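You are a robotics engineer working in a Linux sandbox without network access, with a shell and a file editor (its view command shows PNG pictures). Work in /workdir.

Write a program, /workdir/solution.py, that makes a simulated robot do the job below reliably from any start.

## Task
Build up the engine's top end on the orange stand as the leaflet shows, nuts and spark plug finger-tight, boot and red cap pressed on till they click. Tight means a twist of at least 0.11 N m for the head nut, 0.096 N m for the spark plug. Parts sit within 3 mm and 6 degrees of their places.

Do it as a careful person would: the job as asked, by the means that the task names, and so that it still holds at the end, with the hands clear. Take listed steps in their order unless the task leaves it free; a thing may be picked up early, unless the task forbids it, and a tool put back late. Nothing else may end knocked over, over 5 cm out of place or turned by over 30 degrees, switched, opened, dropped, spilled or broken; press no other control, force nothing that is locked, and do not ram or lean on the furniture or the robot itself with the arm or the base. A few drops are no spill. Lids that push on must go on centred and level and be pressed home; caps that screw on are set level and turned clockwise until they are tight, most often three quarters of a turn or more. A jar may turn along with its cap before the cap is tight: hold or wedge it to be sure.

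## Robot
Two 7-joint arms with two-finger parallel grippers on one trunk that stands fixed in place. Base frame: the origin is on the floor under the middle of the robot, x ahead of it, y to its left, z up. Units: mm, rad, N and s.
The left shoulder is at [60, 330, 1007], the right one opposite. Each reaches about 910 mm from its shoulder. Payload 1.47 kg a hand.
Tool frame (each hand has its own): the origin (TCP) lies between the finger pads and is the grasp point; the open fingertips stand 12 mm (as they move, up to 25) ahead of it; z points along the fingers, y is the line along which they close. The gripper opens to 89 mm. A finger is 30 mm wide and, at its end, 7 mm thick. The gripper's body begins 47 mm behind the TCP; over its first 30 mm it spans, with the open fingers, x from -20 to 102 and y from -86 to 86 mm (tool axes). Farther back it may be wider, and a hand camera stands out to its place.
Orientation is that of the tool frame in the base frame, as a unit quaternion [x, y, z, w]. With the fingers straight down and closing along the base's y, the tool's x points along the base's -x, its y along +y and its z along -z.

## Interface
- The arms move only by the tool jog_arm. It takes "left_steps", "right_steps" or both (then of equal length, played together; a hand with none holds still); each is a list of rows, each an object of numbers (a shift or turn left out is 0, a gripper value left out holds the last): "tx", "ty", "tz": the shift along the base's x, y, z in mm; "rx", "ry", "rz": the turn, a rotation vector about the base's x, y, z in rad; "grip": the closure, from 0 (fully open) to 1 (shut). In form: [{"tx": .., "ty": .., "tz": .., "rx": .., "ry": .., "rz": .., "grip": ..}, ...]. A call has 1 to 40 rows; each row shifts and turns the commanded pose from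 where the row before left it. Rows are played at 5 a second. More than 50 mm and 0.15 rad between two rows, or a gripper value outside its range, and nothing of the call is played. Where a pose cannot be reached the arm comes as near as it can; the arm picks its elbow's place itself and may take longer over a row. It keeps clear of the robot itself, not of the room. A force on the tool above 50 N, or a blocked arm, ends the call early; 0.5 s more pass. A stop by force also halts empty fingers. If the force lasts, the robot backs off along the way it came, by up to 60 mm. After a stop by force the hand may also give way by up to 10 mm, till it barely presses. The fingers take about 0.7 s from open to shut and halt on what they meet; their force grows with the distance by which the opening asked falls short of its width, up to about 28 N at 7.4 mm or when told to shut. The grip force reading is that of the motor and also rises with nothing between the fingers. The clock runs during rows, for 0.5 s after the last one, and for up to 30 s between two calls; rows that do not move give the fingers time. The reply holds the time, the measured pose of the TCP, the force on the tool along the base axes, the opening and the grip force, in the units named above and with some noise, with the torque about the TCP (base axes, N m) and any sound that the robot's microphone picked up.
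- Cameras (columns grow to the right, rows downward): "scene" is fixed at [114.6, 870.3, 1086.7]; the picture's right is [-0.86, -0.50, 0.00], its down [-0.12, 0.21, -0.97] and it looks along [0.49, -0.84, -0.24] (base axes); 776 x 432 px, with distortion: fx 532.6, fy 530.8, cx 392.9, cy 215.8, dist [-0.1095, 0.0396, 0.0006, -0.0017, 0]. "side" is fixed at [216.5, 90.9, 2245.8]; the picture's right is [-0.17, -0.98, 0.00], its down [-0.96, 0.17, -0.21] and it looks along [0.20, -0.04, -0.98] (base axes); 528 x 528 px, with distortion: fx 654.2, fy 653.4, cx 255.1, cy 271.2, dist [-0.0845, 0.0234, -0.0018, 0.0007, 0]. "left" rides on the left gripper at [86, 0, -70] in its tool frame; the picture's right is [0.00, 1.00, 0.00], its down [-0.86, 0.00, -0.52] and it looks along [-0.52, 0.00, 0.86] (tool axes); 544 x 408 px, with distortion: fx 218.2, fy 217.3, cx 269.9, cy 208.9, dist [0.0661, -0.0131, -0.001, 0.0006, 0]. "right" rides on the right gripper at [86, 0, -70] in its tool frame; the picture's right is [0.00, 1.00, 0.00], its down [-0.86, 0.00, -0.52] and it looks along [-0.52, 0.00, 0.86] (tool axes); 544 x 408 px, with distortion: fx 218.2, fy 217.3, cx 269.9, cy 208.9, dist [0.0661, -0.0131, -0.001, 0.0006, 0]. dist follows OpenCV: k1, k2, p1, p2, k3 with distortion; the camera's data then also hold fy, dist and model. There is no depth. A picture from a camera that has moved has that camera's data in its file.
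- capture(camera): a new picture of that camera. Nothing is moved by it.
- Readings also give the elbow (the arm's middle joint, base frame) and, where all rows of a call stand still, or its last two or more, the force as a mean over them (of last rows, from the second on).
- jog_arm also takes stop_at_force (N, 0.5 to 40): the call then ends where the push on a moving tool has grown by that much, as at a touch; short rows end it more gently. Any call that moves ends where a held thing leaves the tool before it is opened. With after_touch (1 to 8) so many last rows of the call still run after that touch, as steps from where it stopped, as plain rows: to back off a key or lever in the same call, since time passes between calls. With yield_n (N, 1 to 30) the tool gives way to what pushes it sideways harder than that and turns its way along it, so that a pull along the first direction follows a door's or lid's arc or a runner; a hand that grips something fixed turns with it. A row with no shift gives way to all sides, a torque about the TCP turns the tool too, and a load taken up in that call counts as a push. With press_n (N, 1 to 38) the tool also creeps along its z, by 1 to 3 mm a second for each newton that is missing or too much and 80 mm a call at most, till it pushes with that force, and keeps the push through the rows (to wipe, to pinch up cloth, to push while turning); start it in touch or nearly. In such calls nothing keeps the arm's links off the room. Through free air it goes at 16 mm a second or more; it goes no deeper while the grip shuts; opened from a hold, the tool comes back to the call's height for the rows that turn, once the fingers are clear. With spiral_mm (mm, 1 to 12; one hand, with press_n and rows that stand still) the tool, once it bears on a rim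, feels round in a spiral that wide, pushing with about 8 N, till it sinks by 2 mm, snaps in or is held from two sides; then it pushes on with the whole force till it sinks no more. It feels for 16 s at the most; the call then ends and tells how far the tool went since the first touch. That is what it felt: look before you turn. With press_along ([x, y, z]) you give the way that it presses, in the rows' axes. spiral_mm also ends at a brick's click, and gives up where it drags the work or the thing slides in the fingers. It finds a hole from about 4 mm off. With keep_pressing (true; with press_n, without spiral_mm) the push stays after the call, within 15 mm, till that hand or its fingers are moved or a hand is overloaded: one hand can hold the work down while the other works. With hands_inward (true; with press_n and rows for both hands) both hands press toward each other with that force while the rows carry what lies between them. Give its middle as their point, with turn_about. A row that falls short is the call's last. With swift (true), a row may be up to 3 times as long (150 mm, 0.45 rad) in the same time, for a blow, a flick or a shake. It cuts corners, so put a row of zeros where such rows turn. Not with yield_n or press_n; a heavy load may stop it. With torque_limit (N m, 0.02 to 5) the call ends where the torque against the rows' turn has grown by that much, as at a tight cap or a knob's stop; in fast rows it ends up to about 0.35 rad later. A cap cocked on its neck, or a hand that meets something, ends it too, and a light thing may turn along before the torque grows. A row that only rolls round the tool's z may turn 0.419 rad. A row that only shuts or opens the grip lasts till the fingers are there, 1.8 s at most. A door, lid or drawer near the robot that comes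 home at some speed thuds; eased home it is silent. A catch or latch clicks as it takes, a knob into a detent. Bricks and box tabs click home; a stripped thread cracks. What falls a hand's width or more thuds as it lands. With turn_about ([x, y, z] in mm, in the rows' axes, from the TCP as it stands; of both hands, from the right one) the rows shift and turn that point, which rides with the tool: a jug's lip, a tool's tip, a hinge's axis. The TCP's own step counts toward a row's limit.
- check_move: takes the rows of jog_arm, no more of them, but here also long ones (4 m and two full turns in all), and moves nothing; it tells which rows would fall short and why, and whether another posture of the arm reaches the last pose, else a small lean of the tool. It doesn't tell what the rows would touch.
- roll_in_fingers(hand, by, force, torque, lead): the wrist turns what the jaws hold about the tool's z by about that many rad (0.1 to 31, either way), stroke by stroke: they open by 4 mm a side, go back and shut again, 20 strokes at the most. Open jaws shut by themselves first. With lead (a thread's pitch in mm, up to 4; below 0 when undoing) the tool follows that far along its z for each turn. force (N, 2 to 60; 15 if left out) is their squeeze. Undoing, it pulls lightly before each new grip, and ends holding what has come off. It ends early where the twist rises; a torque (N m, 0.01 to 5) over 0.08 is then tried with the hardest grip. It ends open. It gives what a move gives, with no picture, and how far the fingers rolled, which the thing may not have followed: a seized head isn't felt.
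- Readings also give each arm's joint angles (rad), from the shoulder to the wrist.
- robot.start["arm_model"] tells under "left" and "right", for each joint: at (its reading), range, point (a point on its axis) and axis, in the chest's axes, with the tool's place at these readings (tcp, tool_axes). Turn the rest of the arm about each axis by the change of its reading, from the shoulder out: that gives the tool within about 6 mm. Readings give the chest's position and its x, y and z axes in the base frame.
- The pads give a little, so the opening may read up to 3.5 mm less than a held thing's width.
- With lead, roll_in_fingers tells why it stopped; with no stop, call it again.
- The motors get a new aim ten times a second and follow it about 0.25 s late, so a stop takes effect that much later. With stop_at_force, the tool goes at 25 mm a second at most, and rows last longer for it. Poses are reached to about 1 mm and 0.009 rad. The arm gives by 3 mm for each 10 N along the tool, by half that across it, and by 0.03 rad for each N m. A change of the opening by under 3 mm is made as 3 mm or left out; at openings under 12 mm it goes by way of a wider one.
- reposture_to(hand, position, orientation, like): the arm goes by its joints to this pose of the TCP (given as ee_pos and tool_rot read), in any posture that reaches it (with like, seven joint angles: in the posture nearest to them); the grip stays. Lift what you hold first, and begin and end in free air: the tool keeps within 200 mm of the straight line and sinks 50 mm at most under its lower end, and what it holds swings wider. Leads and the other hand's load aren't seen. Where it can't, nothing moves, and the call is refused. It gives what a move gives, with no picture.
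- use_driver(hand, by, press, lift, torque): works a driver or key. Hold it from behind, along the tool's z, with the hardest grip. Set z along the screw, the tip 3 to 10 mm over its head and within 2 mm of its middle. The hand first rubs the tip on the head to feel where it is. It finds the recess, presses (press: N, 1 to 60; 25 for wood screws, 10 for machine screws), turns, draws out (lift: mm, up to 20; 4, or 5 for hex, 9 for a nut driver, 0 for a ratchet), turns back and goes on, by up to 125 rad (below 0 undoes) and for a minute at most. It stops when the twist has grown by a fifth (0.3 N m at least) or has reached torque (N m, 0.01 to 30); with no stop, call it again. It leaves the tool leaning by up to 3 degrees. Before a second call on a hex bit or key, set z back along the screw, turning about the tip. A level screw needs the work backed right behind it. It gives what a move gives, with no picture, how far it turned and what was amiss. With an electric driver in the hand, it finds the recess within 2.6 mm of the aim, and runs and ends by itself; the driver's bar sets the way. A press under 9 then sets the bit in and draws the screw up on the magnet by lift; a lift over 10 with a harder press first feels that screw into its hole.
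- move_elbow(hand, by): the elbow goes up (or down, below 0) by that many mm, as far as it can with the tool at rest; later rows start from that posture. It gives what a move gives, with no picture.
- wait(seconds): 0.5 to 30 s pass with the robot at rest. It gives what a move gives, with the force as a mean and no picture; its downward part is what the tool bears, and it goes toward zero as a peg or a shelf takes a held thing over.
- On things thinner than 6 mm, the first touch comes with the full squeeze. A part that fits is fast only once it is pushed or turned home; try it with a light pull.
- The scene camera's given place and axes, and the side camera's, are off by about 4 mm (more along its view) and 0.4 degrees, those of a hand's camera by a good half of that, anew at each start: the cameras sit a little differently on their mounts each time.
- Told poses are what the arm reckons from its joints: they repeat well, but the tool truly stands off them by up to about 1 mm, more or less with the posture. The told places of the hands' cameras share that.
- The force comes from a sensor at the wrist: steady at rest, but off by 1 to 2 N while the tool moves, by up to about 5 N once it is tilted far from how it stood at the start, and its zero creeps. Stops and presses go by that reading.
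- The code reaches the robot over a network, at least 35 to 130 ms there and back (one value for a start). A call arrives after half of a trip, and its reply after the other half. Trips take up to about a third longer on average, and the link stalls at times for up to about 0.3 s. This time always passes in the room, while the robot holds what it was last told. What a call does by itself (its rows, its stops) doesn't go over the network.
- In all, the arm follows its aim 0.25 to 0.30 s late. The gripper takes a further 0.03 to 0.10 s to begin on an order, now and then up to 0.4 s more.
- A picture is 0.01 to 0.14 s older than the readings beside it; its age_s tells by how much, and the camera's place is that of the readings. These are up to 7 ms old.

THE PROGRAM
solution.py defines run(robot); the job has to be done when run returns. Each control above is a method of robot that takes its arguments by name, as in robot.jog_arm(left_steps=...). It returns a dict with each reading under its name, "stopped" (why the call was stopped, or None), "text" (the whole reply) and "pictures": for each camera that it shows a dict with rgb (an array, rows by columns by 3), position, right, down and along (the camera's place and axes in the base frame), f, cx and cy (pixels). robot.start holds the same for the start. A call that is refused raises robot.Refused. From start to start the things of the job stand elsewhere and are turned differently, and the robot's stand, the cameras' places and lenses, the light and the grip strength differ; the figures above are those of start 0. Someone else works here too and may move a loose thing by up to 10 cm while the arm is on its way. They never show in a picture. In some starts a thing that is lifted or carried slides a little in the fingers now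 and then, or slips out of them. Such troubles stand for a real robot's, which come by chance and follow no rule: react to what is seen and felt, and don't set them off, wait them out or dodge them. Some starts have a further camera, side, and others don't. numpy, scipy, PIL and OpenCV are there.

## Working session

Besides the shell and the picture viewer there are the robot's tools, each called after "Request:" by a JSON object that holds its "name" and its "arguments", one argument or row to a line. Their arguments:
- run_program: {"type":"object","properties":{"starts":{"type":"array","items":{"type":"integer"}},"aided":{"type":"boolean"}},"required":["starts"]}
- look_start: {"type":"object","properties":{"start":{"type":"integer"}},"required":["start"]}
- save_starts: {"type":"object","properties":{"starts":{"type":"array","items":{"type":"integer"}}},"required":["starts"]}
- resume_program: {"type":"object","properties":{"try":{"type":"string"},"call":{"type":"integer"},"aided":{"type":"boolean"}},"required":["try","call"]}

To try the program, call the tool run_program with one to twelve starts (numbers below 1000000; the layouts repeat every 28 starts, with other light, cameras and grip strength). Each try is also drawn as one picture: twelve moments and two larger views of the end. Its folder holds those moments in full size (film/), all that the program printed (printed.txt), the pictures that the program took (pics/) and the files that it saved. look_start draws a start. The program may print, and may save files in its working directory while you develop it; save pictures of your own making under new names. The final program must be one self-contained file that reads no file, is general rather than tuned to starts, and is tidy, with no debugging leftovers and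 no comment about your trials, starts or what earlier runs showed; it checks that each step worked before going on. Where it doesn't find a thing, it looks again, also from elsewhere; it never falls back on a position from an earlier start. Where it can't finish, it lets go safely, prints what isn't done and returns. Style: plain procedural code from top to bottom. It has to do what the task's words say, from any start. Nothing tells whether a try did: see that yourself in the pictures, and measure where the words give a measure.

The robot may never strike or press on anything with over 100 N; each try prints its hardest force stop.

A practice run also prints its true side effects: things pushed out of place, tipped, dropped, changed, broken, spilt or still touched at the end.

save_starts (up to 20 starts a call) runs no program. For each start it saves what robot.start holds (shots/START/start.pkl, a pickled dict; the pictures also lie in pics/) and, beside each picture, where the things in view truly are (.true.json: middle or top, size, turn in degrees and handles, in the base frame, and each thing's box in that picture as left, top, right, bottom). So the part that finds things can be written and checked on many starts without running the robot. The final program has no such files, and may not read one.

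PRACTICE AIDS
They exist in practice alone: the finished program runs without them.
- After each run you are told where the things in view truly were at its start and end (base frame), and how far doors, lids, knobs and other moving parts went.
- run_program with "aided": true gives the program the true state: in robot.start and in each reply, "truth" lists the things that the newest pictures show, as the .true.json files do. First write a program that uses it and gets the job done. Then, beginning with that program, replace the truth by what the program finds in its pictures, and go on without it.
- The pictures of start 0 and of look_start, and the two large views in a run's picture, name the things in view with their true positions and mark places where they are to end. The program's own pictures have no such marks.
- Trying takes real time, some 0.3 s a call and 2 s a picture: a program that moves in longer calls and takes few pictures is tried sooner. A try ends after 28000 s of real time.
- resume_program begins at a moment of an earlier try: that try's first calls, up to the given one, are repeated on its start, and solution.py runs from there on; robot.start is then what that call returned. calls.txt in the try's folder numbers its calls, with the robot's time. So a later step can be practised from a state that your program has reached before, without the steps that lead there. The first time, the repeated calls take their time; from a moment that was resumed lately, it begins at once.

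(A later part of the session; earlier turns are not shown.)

View /workdir/tmp/a.png

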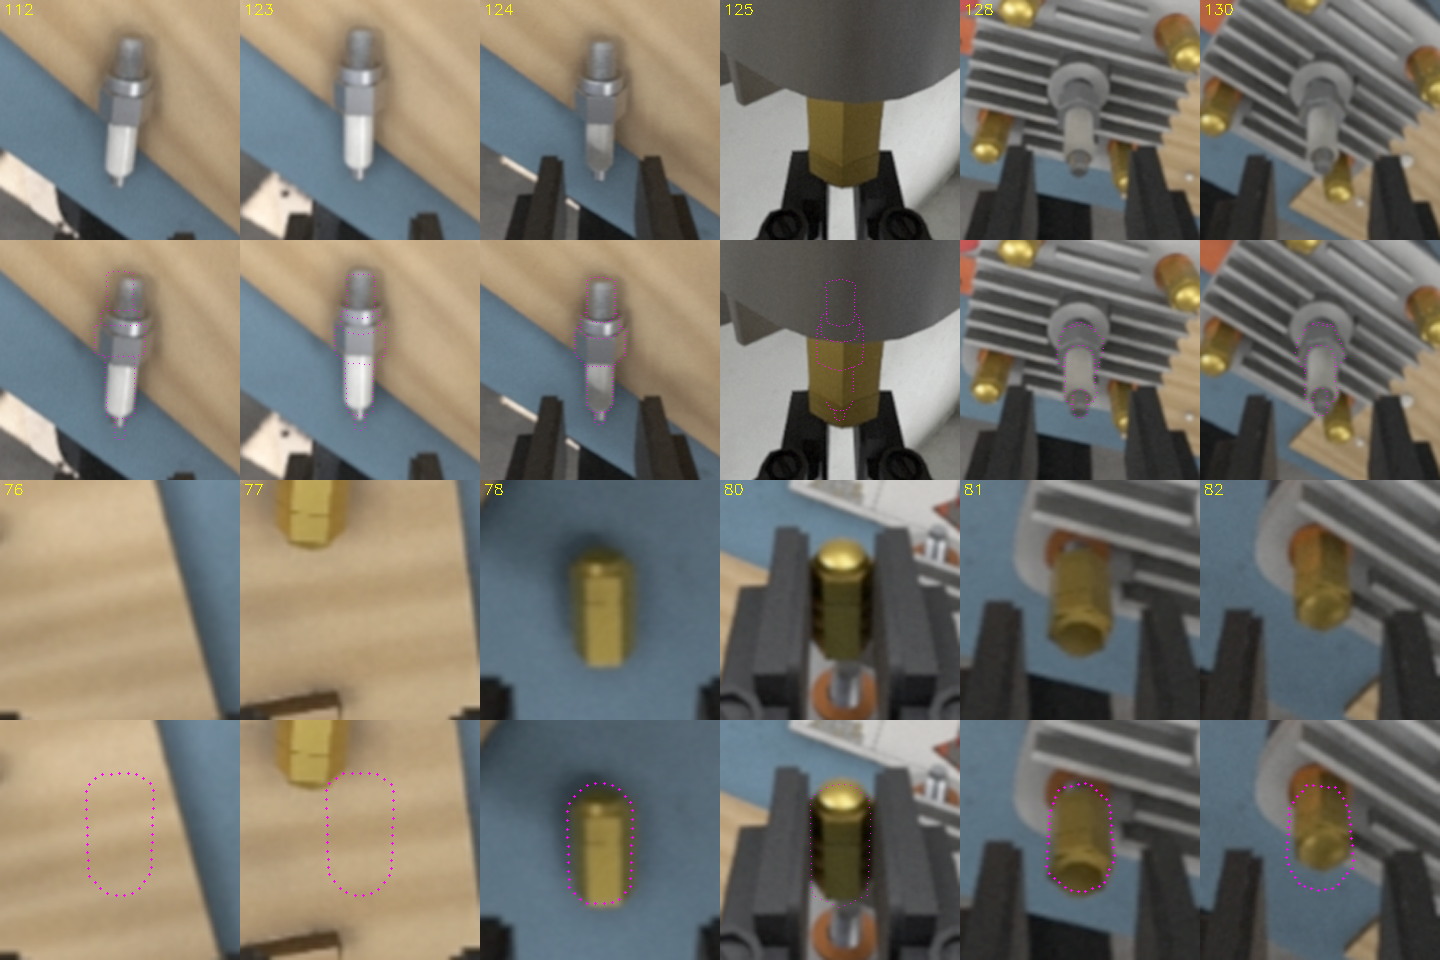

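```bash
cd /workdir; grep -B1 -A1 'torque grew' runs/017_start4/log.txt | cut -c1-125 | sed -E 's/ +/ /g'; sed -n '/look 81/,/look 82/p' runs/017_start4/log.txt | cut -c1-110 | sed -E 's/ +/ /g'| head -14;  for s in 0 2 8; do echo == $s; tmp/lg 017_start$s 'STEP 9 ' | grep -vE '^ plan|SET_ASIDE|SHORT|taken as it' | cut -c1-130; done
```

```text
 .617 l j17 [530.3 143.2 933.1] ln0 tw109 F [3.0, -0.1, 0.1] Mz 0.02 op 13.2 J [-0.4 1.1 2.2] 
 .619 l j13 [530.2 142.6 933.2] ln0 tw65 F [0.6, -0.7, 0.7] Mz -0.17 op 13.2 J [-0.5 1.2 1.5] stopped in row 4 (left hand
 .620 l j3 [530.5 142.9 933.2] ln0 tw58 F [0.8, -0.8, 0.5] Mz 0.25 op 13.2 J [-0.6 1.2 1.4] 
--
 .720 l j17 [595. 80.2 932.4] ln0 tw117 F [1.5, 0.8, 0.5] Mz 0.0 op 13.2 J [-0.6 1.3 2.4] 
 .721 l j13 [595.4 79.8 932.3] ln0 tw61 F [0.5, 0.5, 0.4] Mz -0.08 op 13.2 J [-0.7 1.3 1.5] stopped in row 4 (left hand)
 .722 l j3 [595.5 79.8 932.3] ln0 tw53 F [-0.4, -0.1, 0.7] Mz 0.19 op 13.2 J [-0.8 1.4 1.4] 
--
 .842 l j16 [530.7 77.8 932.7] ln0 tw111 F [2.5, -1.8, 0.3] Mz 0.01 op 13.2 J [-0.5 1.2 2.3] 
 .844 l j13 [529.8 78.7 932.3] ln0 tw24 F [0.1, 0.3, 1.1] Mz -0.17 op 13.2 J [-0.8 1.3 0.9] stopped in row 6 (left hand)
 .845 l j3 [530. 78.8 932.3] ln0 tw16 F [0.1, 0.3, 0.7] Mz 0.2 op 13.2 J [-0.8 1.3 0.8] 
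--
 .997 l j16 [594.5 143.5 933.3] ln0 tw157 F [-0.5, -1.1, 0.9] Mz 0.01 op 13.2 J [0.7 1.3 2.3] 
 .999 l j13 [594.7 144. 933.1] ln0 tw75 F [1.1, 1.8, 0.8] Mz -0.06 op 13.2 J [0.5 1.2 1. ] stopped in row 5 (left hand): t
 .1001 l j3 [594.5 143.7 933.1] ln0 tw67 F [2.4, 1.5, 2.2] Mz 0.11 op 13.2 J [0.4 1.2 0.9] 
 .1004 l j8 [594. 143.7 932.4] ln1 tw168 F [0.6, 0.7, 0.8] Mz 0.02 op 14.7 J [0.7 1.3 2.5] 
 .1005 l j13 [594.1 143.6 932.3] ln1 tw161 F [-0.3, 0.1, 0.9] Mz -0.08 op 14.3 J [0.7 1.3 2.4] stopped in row 2 (left hand)
 .1006 l j3 [594.2 143.5 932.3] ln0 tw153 F [0.7, 0.5, 0.7] Mz -0.05 op 13.2 J [0.7 1.3 2.3] 
 .1008 l j4 [594.1 143.6 932.1] ln0 tw175 F [-0.1, -0.3, 0.9] Mz 0.01 op 14.7 J [0.7 1.3 2.6] 
 .1009 l j13 [593.8 144. 931.8] ln1 tw132 F [-0.7, 1.0, 0.6] Mz -0.04 op 13.2 J [0.6 1.3 1.9] stopped in row 4 (left hand)
 .1010 l j3 [594.1 143.5 931.8] ln1 tw124 F [0.7, -0.1, 0.9] Mz 0.21 op 13.6 J [0.6 1.2 1.8] 
 look 81 ['check_seat']
 engine 0.65 [562.1 111.3 739.2] az-179.4 tilt0.0 raw [562.2 111.3 739.6] az-179.4 tilt0.0
 seen nut ['0.45/1.00', '0.27/1.00'] [ 0.7 0.5 -0.8] az-0.0 tilt1.3 T[530. 142. 916.] y121 t0
 .555 l j1 [530.2 143.1 960.3] ln0 tw40 F [0.2, -0.2, 0.4] Mz -0.02 op 22.0 J [-0.5 1.2 1.1] 
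 .557 l j7 [529.3 142.7 932.5] ln0 tw40 F [0.3, -0.4, 0.1] Mz 0.0 op 22.0 J [-0.6 1.2 1.1] 
 .560 l j7 [530. 143.5 933.1] ln0 tw128 F [0.4, 0.3, 1.4] Mz -0.01 op 13.2 J [-0.3 1.1 2.5] 
 .564 l j13 [529.6 143. 932.1] ln0 tw179 F [0.7, -1.1, 0.6] Mz -0.02 op 12.8 J [-1.1 1.6 -2.4] 
 .568 l j16 [530.2 143.3 934.2] ln0 tw110 F [2.8, 1.3, 0.3] Mz 0.0 op 13.2 J [-0.4 1.1 2.2] 
 .572 l j13 [529.8 143.4 933.3] ln0 tw161 F [0.8, -0.3, 0.5] Mz 0.01 op 12.8 J [-1.2 1.7 -2.7] 
 .576 l j16 [530.4 143.7 934. ] ln0 tw109 F [2.1, 1.6, 0.5] Mz 0.02 op 12.8 J [-0.4 1.1 2.2] 
 .580 l j13 [529.7 143.4 933.4] ln0 tw160 F [0.5, 0.2, 0.2] Mz -0.01 op 12.8 J [-1.2 1.7 -2.7] 
 .585 l j16 [530.2 143.3 933. ] ln0 tw109 F [2.9, -0.3, 0.3] Mz 0.01 op 13.2 J [-0.4 1.1 2.2] 
 .588 l j13 [530.1 142.9 932. ] ln0 tw160 F [0.0, -0.2, 0.5] Mz -0.03 op 13.2 J [-1.2 1.7 -2.7] 
 .592 l j16 [530.4 143.3 932.4] ln0 tw108 F [2.7, 0.3, 0.0] Mz 0.01 op 13.2 J [-0.4 1.1 2.2] 
== 0
 STEP 9 washer t 347.9 real 636
#50 again washer 0.90 [611.1 -359.2 758.2] az0.0 tilt0.0 d [-0.4 -0.1 0.4] T[611. -359. 758.] y-87 t0
#51 again washer 0.93 [610.9 -359.2 758.2] az-3.4 tilt0.0 d [-0.2 -0.1 0.] T[611. -359. 758.] y-87 t0
#52 again washer 0.90 [611.1 -359. 758.2] az-0.8 tilt0.0 d [0.2 0.3 -0.] T[611. -359. 758.] y-87 t0
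#53 load 0.56/0.58/0.33 d [-0.5 0. -0.4] a0.2 [604.7 -63.9 916.9] T[605. -65. 916.] y-42 t1
 lower to 917.6 drop 11.5
 .376 r j3 [603.2 -71.9 930.4] ln8 tw57 F [-0.6, -0.1, 0.0] Mz 0.02 op 16.8 @3: FORCE
 lowered True
#54 seen washer ['0.84/0.59', '0.23/0.91'] [0.3 -1. -0.2] az-0.1 tilt0.7 T[604. -64. 894.] y-41 t0
## fitted: washer
 STEP 10 washer t 379.4 real 692
#55 again washer 0.93 [607.5 -299.4 758.2] az-0.1 tilt0.0 d [-0.3 -0.3 0.3] T[607. -299. 758.] y-87 t0
#56 again washer 0.89 [607.4 -299.6 758.2] az0.9 tilt0.0 d [-0.1 -0.3 0.] T[607. -299. 758.] y-87 t0
## the fingers didn't get hold of the washer; trying again
#57 again washer 0.95 [602.8 -179.3 758.2] az-3.0 tilt0.0 d [2.1 -0.1 0.7] T[603. -179. 758.] y-87 t0
#58 again washer 0.94 [602.6 -178.4 758.2] az-0.5 tilt0.0 d [-0.2 0.8 0.] T[603. -179. 758.] y-87 t0
#59 again washer 0.91 [601. -178.8 757.3] az-1.0 tilt1.0 d [-1.5 -0.3 -1.] T[603. -179. 758.] y-87 t0
#60 again washer 0.95 [601.9 -178.9 757.2] az-4.0 tilt1.0 d [0.9 -0.2 -0.1] T[603. -179. 758.] y-87 t0
#61 again washer 0.87 [601.2 -179.4 756.3] az-6.4 tilt0.7 d [-0.7 -0.5 -0.9] T[603. -179. 758.] y-87 t0
#62 load 0.57/0.61/0.50 d [-0.4 0.1 -0.3] a0.1 [659.5 8.2 916.4] T[660. 6. 918.] y167 t3
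 lower to 917.8 drop 11.5
 .434 r j3 [658.9 16.7 929.4] ln9 tw-113 F [-0.2, 0.0, 0.7] Mz 0.0 op 16.8 
 lowered True
#63 seen washer ['0.72/0.59', '0.31/0.91'] [-0.4 0.5 0.7] az0.0 tilt0.5 T[661. 7. 894.] y164 t0
## fitted: washer
 STEP 11 washer t 435.9 real 786
#64 again washer 0.40 [612.7 -295.5 750.2] az-1.0 tilt0.0 d [5.3 4.1 -8.] T[615. -297. 757.] y-80 t57
#65 again washer 0.53 [605.7 -238.7 758.2] az-1.1 tilt0.0 d [1.3 0.4 0.4] T[606. -239. 758.] y-87 t0
#66 again washer 0.95 [605.5 -238.4 757.4] az4.3 tilt2.8 d [-0.2 0.3 -0.8] T[606. -239. 758.] y-87 t0
#67 again washer 0.94 [605.6 -238.9 756.6] az9.3 tilt1.4 d [0.1 -0.5 -0.8] T[606. -239. 758.] y-87 t0
#68 again washer 0.88 [605. -239.5 756.3] az20.2 tilt1.3 d [-0.7 -0.6 -0.3] T[606. -239. 758.] y-87 t0
#69 load 0.63/0.75/0.62 d [0.1 -0. 0.] a0.7 [668.6 -55.3 915.8] T[669. -57. 917.] y171 t1
 lower to 918.0 drop 11.5
 .475 r j3 [671.2 -64.5 930.4] ln7 tw-91 F [-0.8, -0.2, 0.4] Mz 0.0 op 16.8 @3: FORCE
 lowered True
#70 seen washer ['0.88/0.79', '0.35/0.92'] [-0.3 -0.4 1.] az-0.1 tilt0.8 T[667. -56. 894.] y172 t0
## fitted: washer
 STEP 12 washer t 477.4 real 848
 search {}
#81 again washer 0.91 [617.4 -296.3 761.4] az9.3 tilt5.7 d [-0.3 0.5 1.6] T[615. -297. 757.] y-80 t57
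#82 again washer 0.86 [615.6 -296.7 758.2] az13.1 tilt0.0 d [-1.8 -0.4 -3.1] T[615. -297. 757.] y-80 t57
#83 again washer 0.90 [614.4 -297.2 756.2] az21.1 tilt1.5 d [-1.2 -0.4 -2.] T[615. -297. 757.] y-80 t57
#84 load 0.64/0.84/0.84 d [-0. -0.2 0.2] a12.6 [596.1 -0. 916.1] T[596. 0. 916.] y-19 t58
#85 load 0.62/0.66/0.63 d [-0.3 0.1 -0.2] a0.1 [596.1 -0.6 915.4] T[596. 0. 916.] y-20 t46
 lower to 919.4 drop 11.4
 .546 r j3 [596.7 3.9 935.8] ln19 tw51 F [0.6, 1.9, 1.5] Mz 0.02 op 16.8 @3: FORCE
 .547 r j2 [597.1 5. 933.2] ln19 tw51 F [2.8, 4.1, 0.0] Mz 0.02 op 16.8 @2: FORCE
 .549 r j1 [597.1 4.9 933.1] ln19 tw51 F [2.8, 3.7, 1.1] Mz 0.03 op 16.8 @1: FORCE
 lowered False
#86 load 0.67/0.72/0.67 d [-0.1 0.2 -0.1] a0.1 [596.4 -0.1 916.4] T[596. 0. 917.] y-20 t46
 lower to 919.4 drop 11.4
 .554 r j3 [596.7 5.1 931.8] ln19 tw51 F [0.6, 0.9, 0.6] Mz 0.02 op 16.8 @3: FORCE
 lowered True
#87 seen washer ['0.87/0.92', '0.88/0.92'] [0.2 0.5 6.9] az0.0 tilt0.4 T[597. 1. 904.] y-17 t50
#88 seen washer ['0.47/0.87', '0.52/0.95'] [-0.5 0.5 8.9] az-0.0 tilt1.2 T[597. 1. 904.] y-17 t50
#89 seen washer ['0.30/0.89', '0.50/0.93'] [-0.4 0.6 8.4] az0.0 tilt1.9 T[597. 1. 904.] y-17 t50
## the washer isn't seen in its place; trying again
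 search {}
## stopped: the washer couldn't be fitted
## not done: washer, nut, nut, nut, nut, plug, boot
== 2
 STEP 9 washer t 348.6 real 810
#52 again washer 0.95 [531.5 -83.5 756.2] az-1.0 tilt3.9 d [0.2 0.9 -0.5] T[532. -84. 758.] y-90 t0
#53 again washer 0.86 [532.2 -83.4 758.4] az1.5 tilt0.0 d [0.7 0. 2.3] T[532. -84. 758.] y-90 t0
#54 load 0.51/0.62/0.52 d [-0. -0. -0.] a0.1 [635.1 53.7 915.4] T[635. 54. 915.] y-180 t0
 lower to 917.7 drop 11.2
 .379 l j3 [637. 44.5 930.1] ln0 tw-51 F [-0.2, -1.2, 1.3] Mz 0.02 op 16.8 @3: FORCE
 lowered True
#55 seen washer ['0.86/0.78', '0.28/0.92'] [0. -0.3 -0.6] az0.0 tilt0.4 T[635. 52. 894.] y174 t0
## fitted: washer
 STEP 10 washer t 380.9 real 864
#56 again washer 0.52 [531.3 -143.8 756.9] az-1.1 tilt0.9 d [0.6 1.1 -0.2] T[532. -144. 758.] y-90 t0
#57 again washer 0.88 [532.2 -143.1 758.4] az5.6 tilt0.0 d [1. 0.7 1.5] T[532. -144. 758.] y-90 t0
#58 load 0.64/0.56/0.68 d [0.2 -0.1 0.1] a0.2 [684.6 129.1 917.4] T[684. 129. 917.] y-96 t1
 lower to 916.6 drop 11.5
 .405 l j3 [678.1 141.5 927.5] ln1 tw-45 F [-0.2, -0.8, 1.2] Mz 0.01 op 16.8 
 lowered True
#59 seen washer ['0.71/0.65', '0.23/0.90'] [0.1 -0.7 -0.6] az-0.0 tilt0.4 T[683. 129. 894.] y-97 t0
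## fitted: washer
 STEP 11 washer t 407.4 real 911
#60 again washer 0.93 [531.2 -202.9 757.4] az-1.2 tilt1.5 d [1.3 1.1 0.1] T[531. -204. 758.] y-90 t0
#61 again washer 0.90 [532. -203.7 758.4] az-5.8 tilt0.0 d [0.8 -0.9 1.] T[531. -204. 758.] y-90 t0
#62 again washer 0.90 [531.4 -203.3 758.4] az-2.9 tilt0.0 d [-0.6 0.4 -0.] T[531. -204. 758.] y-90 t0
#63 again washer 0.90 [530.4 -203.1 756.6] az-4.6 tilt0.9 d [-1. 0.2 -1.8] T[531. -204. 758.] y-90 t0
#64 load 0.59/0.59/0.59 d [-0. -0.2 0.] a0.1 [698.3 68.5 916.4] T[699. 67. 918.] y-148 t1
 lower to 920.3 drop 10.8
 .434 l j3 [699.1 65.5 931.2] ln22 tw-39 F [0.2, -0.2, 0.4] Mz 0.01 op 16.8 
 lowered True
#65 seen washer ['0.95/0.89', '0.93/0.89'] [-0.2 -0.6 0.8] az-0.0 tilt0.4 T[697. 67. 894.] y-143 t0
## fitted: washer
 STEP 12 washer t 436.6 real 959
#66 again washer 0.96 [531.4 -263.3 756.9] az0.3 tilt3.4 d [1.9 0.6 -0.1] T[531. -264. 758.] y-90 t0
#67 again washer 0.96 [529.8 -264.4 758.4] az1.6 tilt0.0 d [-1.5 -1.1 1.5] T[531. -264. 758.] y-90 t0
#68 again washer 0.96 [530. -264.4 758.4] az-0.7 tilt0.0 d [0.2 -0. -0.] T[531. -264. 758.] y-90 t0
## the washer can't be put down as it is held; trying again
 LAY_DOWN
 .466 r j7 [465.9 327.1 777.5] ln30 tw2 F [0.4, 0.5, 0.8] Mz 0.01 op 16.8 @7: FORCE
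#69 again plug 0.55 [473. 274.9 757.4] az-7.2 tilt90.0 d [3.5 -1. 0.]
#70 again plug 0.47 [472.5 274.9 757.4] az-7.4 tilt90.0 d [-0.5 -0. -0.]
 LAY_DOWN
 .490 l j7 [590.4 322.5 778.] ln0 tw1 F [0.6, -0.7, 0.9] Mz 0.01 op 18.5 @7: FORCE
 search {}
 search {}
## stopped: the washer couldn't be fitted
## not done: washer, nut, nut, nut, nut, plug, boot
== 8
 STEP 9 washer t 433.0 real 739
#80 again washer 0.90 [507.8 -97.8 758.3] az-3.4 tilt0.0 d [-1.5 -0.8 1.] T[508. -98. 758.] y-90 t0
#81 again washer 0.89 [508. -97.8 758.3] az-2.3 tilt0.0 d [0.2 -0. 0.] T[508. -98. 758.] y-90 t0
#82 again washer 0.85 [507.8 -97.8 758.3] az7.2 tilt0.0 d [-0.2 0. 0.] T[508. -98. 758.] y-90 t0
#83 load 0.64/0.60/0.58 d [0.4 -0.2 0.3] a0.4 [563. 143.2 916.3] T[563. 143. 915.] y-74 t0
 lower to 918.6 drop 11.5
 .460 l j3 [561.4 134. 930.1] ln7 tw97 F [0.1, -0.1, 0.3] Mz 0.01 op 16.6 
 lowered True
#84 seen washer ['0.79/0.61', '0.49/0.88'] [0.6 0.2 0.7] az-0.1 tilt0.7 T[564. 141. 894.] y-74 t0
## fitted: washer
 STEP 10 washer t 462.5 real 788
#85 again washer 0.92 [508.3 -37.8 758.3] az-0.4 tilt0.0 d [-1.2 -1.5 1.1] T[508. -38. 758.] y-90 t0
#86 again washer 0.91 [508.6 -36.9 759.8] az2.7 tilt2.1 d [0.3 1. 1.5] T[508. -38. 758.] y-90 t0
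#87 again washer 0.86 [508.7 -36.9 760.1] az3.2 tilt1.9 d [0.2 -0.1 0.3] T[508. -38. 758.] y-90 t0
#88 again washer 0.86 [508.8 -36.7 760.1] az2.9 tilt0.7 d [0.1 0.2 -0.] T[508. -38. 758.] y-90 t0
#89 again washer 0.84 [508.6 -36.7 760.] az3.9 tilt0.2 d [-0.2 0.1 -0.1] T[508. -38. 758.] y-90 t0
## the fingers didn't get hold of the washer; trying again
#90 again washer 0.84 [507.5 -36.4 760.1] az5.5 tilt0.9 d [-1.1 0.3 0.1] T[507. -38. 758.] y-93 t0
#91 again washer 0.86 [508.1 -36.1 761.2] az4.1 tilt2.3 d [0.6 0.3 1.2] T[507. -38. 758.] y-93 t0
## the fingers didn't get hold of the washer; trying again
#92 again washer 0.91 [508.7 -35.6 750.] az-1.4 tilt11.6 d [0.7 0.4 -11.2] T[513. -38. 757.] y-107 t68
 search {}
#103 again washer 0.95 [507.2 -155.7 756.4] az1.9 tilt3.4 d [-0.6 0.4 0.4] T[507. -158. 758.] y-90 t0
#104 again washer 0.95 [508.1 -156.5 758.3] az1.4 tilt0.0 d [0.9 -0.7 1.9] T[507. -158. 758.] y-90 t0
 .564 l j18 [559.3 -14. 873.] ln5 tw45 F [0.3, -0.3, 0.2] Mz 0.02 op 0.0 @8: the held thing left the tool
## the washer slipped out of the fingers; trying again
#105 again washer 0.91 [507.7 23.9 758.3] az6.0 tilt0.0 d [-0.2 -0.4 1.1] T[507. 22. 758.] y-90 t0
#106 again washer 0.93 [507.7 23.6 758.3] az4.4 tilt0.0 d [-0. -0.3 0.] T[507. 22. 758.] y-90 t0
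#107 again washer 0.88 [508. 23.9 758.3] az0.1 tilt0.0 d [0.3 0.3 -0.] T[507. 22. 758.] y-90 t0
#108 load 0.39/0.52/0.45 d [0.2 -0.1 1.1] a13.0 [626.5 206.2 915.9] T[626. 207. 916.] y139 t1
#109 load 0.52/0.58/0.22 d [-0.2 -0.1 -0.1] a0.3 [628. 208.6 915.9] T[627. 209. 916.] y139 t13
 lower to 920.9 drop 10.8
 .590 l j3 [627.2 210.4 935.2] ln21 tw-63 F [1.0, -0.4, 0.3] Mz 0.07 op 16.3 @3: FORCE
 .591 l j1 [627.5 210.2 934.8] ln21 tw-63 F [0.4, -0.2, -0.1] Mz 0.04 op 16.3 @1: FORCE
 lowered False
#110 load 0.52/0.60/0.56 d [0.1 -0. 0.1] a0.9 [629.2 209.6 916.4] T[629. 207. 917.] y-56 t13
 lower to 921.1 drop 9.9
 .602 l j3 [627.5 205.1 930.] ln21 tw103 F [0.2, 0.4, 0.4] Mz 0.01 op 16.3 
 lowered True
#111 seen washer ['0.87/0.78', '0.30/0.90'] [0.3 0.5 0.4] az-0.1 tilt0.5 T[628. 206. 894.] y-56 t0
## fitted: washer
 STEP 11 washer t 604.1 real 1006
 search {'washer': 1}
#122 again washer 0.82 [532.3 -51.2 755.4] az3.9 tilt6.5 d [-1.9 2.9 -3.1] T[529. -53. 750.] y-43 t0
#123 again washer 0.85 [529.5 -51.3 750.] az7.1 tilt3.2 d [-2.8 -0.1 -5.4] T[529. -53. 750.] y-43 t0
 search {}
#134 again washer 0.66 [533.7 -51.8 758.3] az0.8 tilt0.0 d [-0.8 1.9 -0.9] T[529. -53. 750.] y-43 t0
#135 again washer 0.83 [530.4 -51.2 751.8] az1.0 tilt2.6 d [-3.3 0.6 -6.5] T[529. -53. 750.] y-43 t0
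## stopped: the washer couldn't be fitted
## not done: washer, washer, nut, nut, nut, nut, plug, boot
```

```bash
cd /workdir; f(){ grep -vE '^ plan|SET_ASIDE|SHORT|lowered True|## fitted' | sed -E 's/ F \[[^]]*\] Mz [-0-9.]+//; s/ tw[-0-9]+//' | cut -c1-125; }; tmp/lg 017_start8 'STEP 1 ' 'STEP 9 ' | f | grep -v 'again dowel 0.[4-9].* d \[-\?0' ; echo; tmp/lg 017_start4 'STEP 3 ' 'STEP 4 ' | f; echo;  sed -n '/STEP 3 /,/get hold/p' runs/017_start2/log.txt | tail -9 | cut -c1-130
```

```text
 STEP 1 dowel t 89.1 real 153
#16 again dowel 0.57 [477.7 571.6 756.5] az1.2 tilt0.4 d [1.3 0.2 -0.4] T[477. 570. 757.] y-136 t0
#18 load 0.25/0.32/0.25 d [0.1 -0.1 0.1] a0.1 [565.2 143.1 923.4] T[565. 143. 923.] y-76 t0
 lower to 833.5 drop 63.7
 .111 l j11 [562.7 143.2 897.6] ln0 op 11.8 
#19 seen dowel ['0.79/0.92', '0.80/0.91'] [0. 0. 0.] az0.0 tilt0.0 T[563. 142. 816.] y-55 t0
 STEP 2 dowel t 113.7 real 200
 .129 l j15 [538.4 377.2 890.6] ln0 op 0.0 heard: thud | @8: the held thing left the tool
## the dowel slipped out of the fingers; trying again
#24 load 0.27/0.35/0.06 d [-0.2 0.1 -0.1] a0.4 [627.3 208.7 923.9] T[628. 207. 925.] y-132 t0
 lower to 835.1 drop 59.9
 .149 l j12 [623.9 210.2 932.3] ln0 op 11.5 @4: FORCE
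 .150 l j10 [623.2 210.2 931.8] ln0 op 11.5 @3: FORCE
 .159 l j3 [621.8 210.1 860.9] ln0 op 11.5 went [-1.8, -0.2, -71.1] | @3: SANK
#25 seen dowel ['0.85/0.76', '0.87/0.71'] [0. 0. 0.] az0.0 tilt0.0 T[627. 206. 816.] y-131 t0
 STEP 3 base gasket t 161.8 real 286
#26 again base gasket 0.73 [615.7 531.1 756.9] az89.9 tilt0.8 d [1.2 -0.2 -0.] T[615. 529. 758.] y-90 t0
#27 again base gasket 0.78 [615.9 530.9 757.8] az89.9 tilt0.7 d [0.2 -0.2 0.8] T[615. 529. 758.] y-90 t0
#28 load 0.75/0.75/0.75 d [0.2 -0.4 -0.6] a0.8 [595. 176.3 917.7] T[595. 176. 917.] y90 t1
 lower to 826.1 drop 32.8
 .185 l j16 [596.2 173.7 858.2] ln1 op 85.8 
#29 seen base gasket ['0.73/0.63', '0.52/0.66'] [-0.2 0.1 0.8] az0.0 tilt2.2 T[596. 174. 817.] y90 t0
 STEP 4 barrel t 187.4 real 324
#30 again barrel 0.88 [569.2 403.4 779.1] az86.6 tilt0.2 d [-0.3 -1.9 0.1] T[570. 410. 779.] y86 t0
#31 again barrel 0.81 [569.6 404.3 780.1] az86.7 tilt0.5 d [0.4 0.9 1.1] T[570. 410. 779.] y86 t0
#32 load 0.82/0.82/0.45 d [-1.5 -1. 0.8] a0.5 [595.7 174.2 944.7] T[595. 167. 944.] y-89 t0
 lower to 888.9 drop 0.0
 .212 l j25 [563.4 175.2 888.9] ln0 op 26.6 @25: FORCE
#33 seen barrel ['0.76/0.87', '0.44/0.86'] [0.2 -0.1 0.3] az-0.2 tilt0.2 T[596. 168. 847.] y-91 t0
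 STEP 5 dowel t 214.5 real 378
#36 load 0.55/0.61/0.54 d [0.3 -0.2 0.4] a0.2 [565.7 143.7 923.4] T[565. 142. 924.] y48 t179
 lower to 877.3 drop 16.5
 .241 l j7 [544.7 137.8 893.6] ln91 op 11.5 
#37 seen dowel ['0.69/0.25', '0.69/0.18'] [0. 0. 0.] az0.0 tilt0.0 T[564. 142. 877.] y47 t179
 STEP 6 dowel t 243.0 real 423
 search {'dowel': 1}
#50 load 0.37/0.39/0.20 d [-0.1 -0.2 -0.1] a0.2 [628.7 207.2 923.7] T[629. 206. 923.] y24 t1
 lower to 895.3 drop 8.5
 .301 l j9 [627.5 206.9 904.8] ln0 op 11.5 
#51 seen dowel ['0.60/0.26', '0.62/0.32'] [0. 0. 0.] az0.0 tilt0.0 T[628. 206. 877.] y23 t0
 STEP 7 head gasket t 303.9 real 516
## the head gasket can't be taken as it lies; trying again
## the head gasket can't be taken as it lies; trying again
## the head gasket can't be taken as it lies; trying again
 search {}
## the head gasket can't be taken as it lies; trying again
## the head gasket can't be taken as it lies; trying again
## the head gasket can't be taken as it lies; trying again
 search {}
#72 again head gasket 0.63 [551. -208.9 752.2] az148.9 tilt13.5 d [-1.4 -0.6 0.] T[551. -209. 754.] y149 t12
#73 again head gasket 0.60 [550.9 -209.5 753.1] az148.8 tilt12.9 d [-0.1 -0.6 0.9] T[551. -209. 754.] y149 t12
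#74 load 0.60/0.60/0.55 d [-0.2 -0.6 -0.2] a1.9 [594.2 174.5 915.2] T[594. 174. 917.] y-91 t1
 lower to 900.4 drop 5.5
 .401 r j10 [564.2 172.7 902.8] ln7 op 22.6 @10: FORCE
#75 seen head gasket ['0.74/0.81', '0.43/0.84'] [0.1 0.4 -1.3] az0.2 tilt3.2 T[596. 175. 878.] y-90 t0
 STEP 8 head t 404.0 real 686
#76 again head 0.68 [615.3 -7.3 760.9] az89.9 tilt0.1 d [-0.9 -0.3 0.4] T[615. -9. 762.] y-90 t0
#77 again head 0.58 [615.5 -7.3 761.4] az89.9 tilt0.5 d [0.2 0. 0.5] T[615. -9. 762.] y-90 t0
#78 load 0.54/0.54/0.53 d [0.1 -0.7 1.1] a0.6 [594.8 176.3 926.9] T[595. 175. 927.] y-90 t1
 engine 0.54 [595.2 175.8 740.3] az-89.8 tilt0.0 raw [595.2 175.8 740.4] az-89.8 tilt0.0
 lower to 910.3 drop 0.0
 .430 l j10 [594.6 175.1 910.6] ln0 op 78.4 @10: FORCE
#79 seen head ['0.75/0.95', '0.72/0.95'] [-0.1 -0.1 0.1] az-0.0 tilt0.5 T[595. 174. 892.] y-90 t0
 STEP 9 washer t 433.0 real 739

 STEP 3 base gasket t 135.2 real 241
#24 again base gasket 0.78 [614.3 467.1 756.7] az-0.1 tilt0.7 d [-0. 0.2 0.2] T[615. 467. 758.] y-90 t0
#25 again base gasket 0.76 [614.1 467.2 757.4] az-0.1 tilt0.4 d [-0.2 0.1 0.7] T[615. 467. 758.] y-90 t0
#26 load 0.67/0.67/0.67 d [0.9 -0.1 -0.8] a1.0 [562.8 110.9 915.1] T[563. 111. 914.] y-90 t1
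 lower to 825.0 drop 31.0
 .159 l j17 [562.1 111.1 858.9] ln1 op 86.0 @17: FORCE
 .160 l j1 [562.1 111.3 859.1] ln1 op 86.0 @1: FORCE
 .165 l j3 [561.3 112.5 834.6] ln1 op 86.0 went [-1.2, 1.6, -24.4] | @3: SANK
 engine 0.51 [562.2 110.9 739.2] az-179.7 tilt0.0 raw [562.2 110.9 739.9] az-179.7 tilt0.0
#27 seen base gasket ['0.29/0.62', '0.60/0.68'] [1.6 -1.4 8.6] az-0.3 tilt0.5 T[561. 112. 825.] y-90 t0
 engine 0.50 [562.8 111.8 739.2] az-179.7 tilt0.0 raw [562.8 111.8 739.6] az-179.7 tilt0.0
#28 seen base gasket ['0.33/0.66', '0.52/0.71'] [0.8 -1.2 9.7] az-0.1 tilt1.3 T[561. 112. 825.] y-90 t0
 engine 0.50 [562.8 110.9 739.2] az-179.4 tilt0.0 raw [562.9 111. 739.5] az-179.4 tilt0.1
#29 seen base gasket ['0.42/0.66', '0.54/0.72'] [1. -1.2 9.7] az-0.2 tilt1.4 T[561. 112. 825.] y-90 t0
## the base gasket isn't seen in its place; trying again
#30 again base gasket 0.64 [561.1 112.2 823.9] az179.8 tilt1.0 d [-0.7 0.2 -1.7] T[561. 112. 825.] y-90 t0
#31 again base gasket 0.63 [560.9 112. 824.1] az179.7 tilt0.7 d [-0.2 -0.2 0.2] T[561. 112. 825.] y-90 t0
## the fingers met something beside the base gasket; trying again
#32 again base gasket 0.65 [561.1 112. 824.1] az179.6 tilt0.8 d [0.1 0. -0.] T[561. 112. 825.] y-90 t0
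#33 again base gasket 0.62 [561.2 112. 824.] az179.7 tilt0.8 d [0.2 -0.1 -0.1] T[561. 112. 825.] y-90 t0
#34 load 0.74/0.74/0.74 d [0. -0.1 0.6] a0.8 [562.6 111.2 914.8] T[563. 111. 915.] y-179 t1
 lower to 826.6 drop 31.2
 .210 r j17 [562.4 109.8 859.1] ln1 op 86.0 @17: FORCE
#35 seen base gasket ['0.68/0.61', '0.60/0.67'] [0.5 0.2 1.1] az0.4 tilt1.6 T[562. 111. 817.] y-179 t0
 STEP 4 barrel t 212.7 real 370

  .158 l j1 [665.  417.3 825.8] ln1 tw-8 F [0.0, 0.1, 0.4] Mz 0.01 op 88.8 J [-0.2  0.9 -0. ] 
  .160 l j9 [665.  417.1 791.3] ln1 tw-8 F [-0.3, 0.1, 0.1] Mz 0.0 op 88.8 J [-0.2  0.9 -0. ] 
   look 27 ['look_again']
  again base gasket 0.83 [664.7 417.5 758. ] az90.2 tilt0.1 d [-0.  -0.2  0.4] T[665. 417. 758.] y-90 t0
  plan base gasket left c1.2 [664.7 417.5 767.4] op89 w86
  .162 l j6 [665.  417.4 769.8] ln1 tw-8 F [-0.2, 0.0, 0.2] Mz 0.01 op 88.8 J [-0.2  0.8 -0. ] 
  .163 l j1 [666.6 417.  773.6] ln1 tw-8 F [0.3, -0.8, 5.1] Mz 0.0 op 79.7 J [-0.2  0.8  0. ] 
  .166 l j5 [665.3 416.9 809.6] ln0 tw-8 F [-0.2, 0.1, 0.1] Mz 0.01 op 88.8 J [-0.2  0.9 -0. ] 
## the fingers didn't get hold of the base gasket; trying again
```

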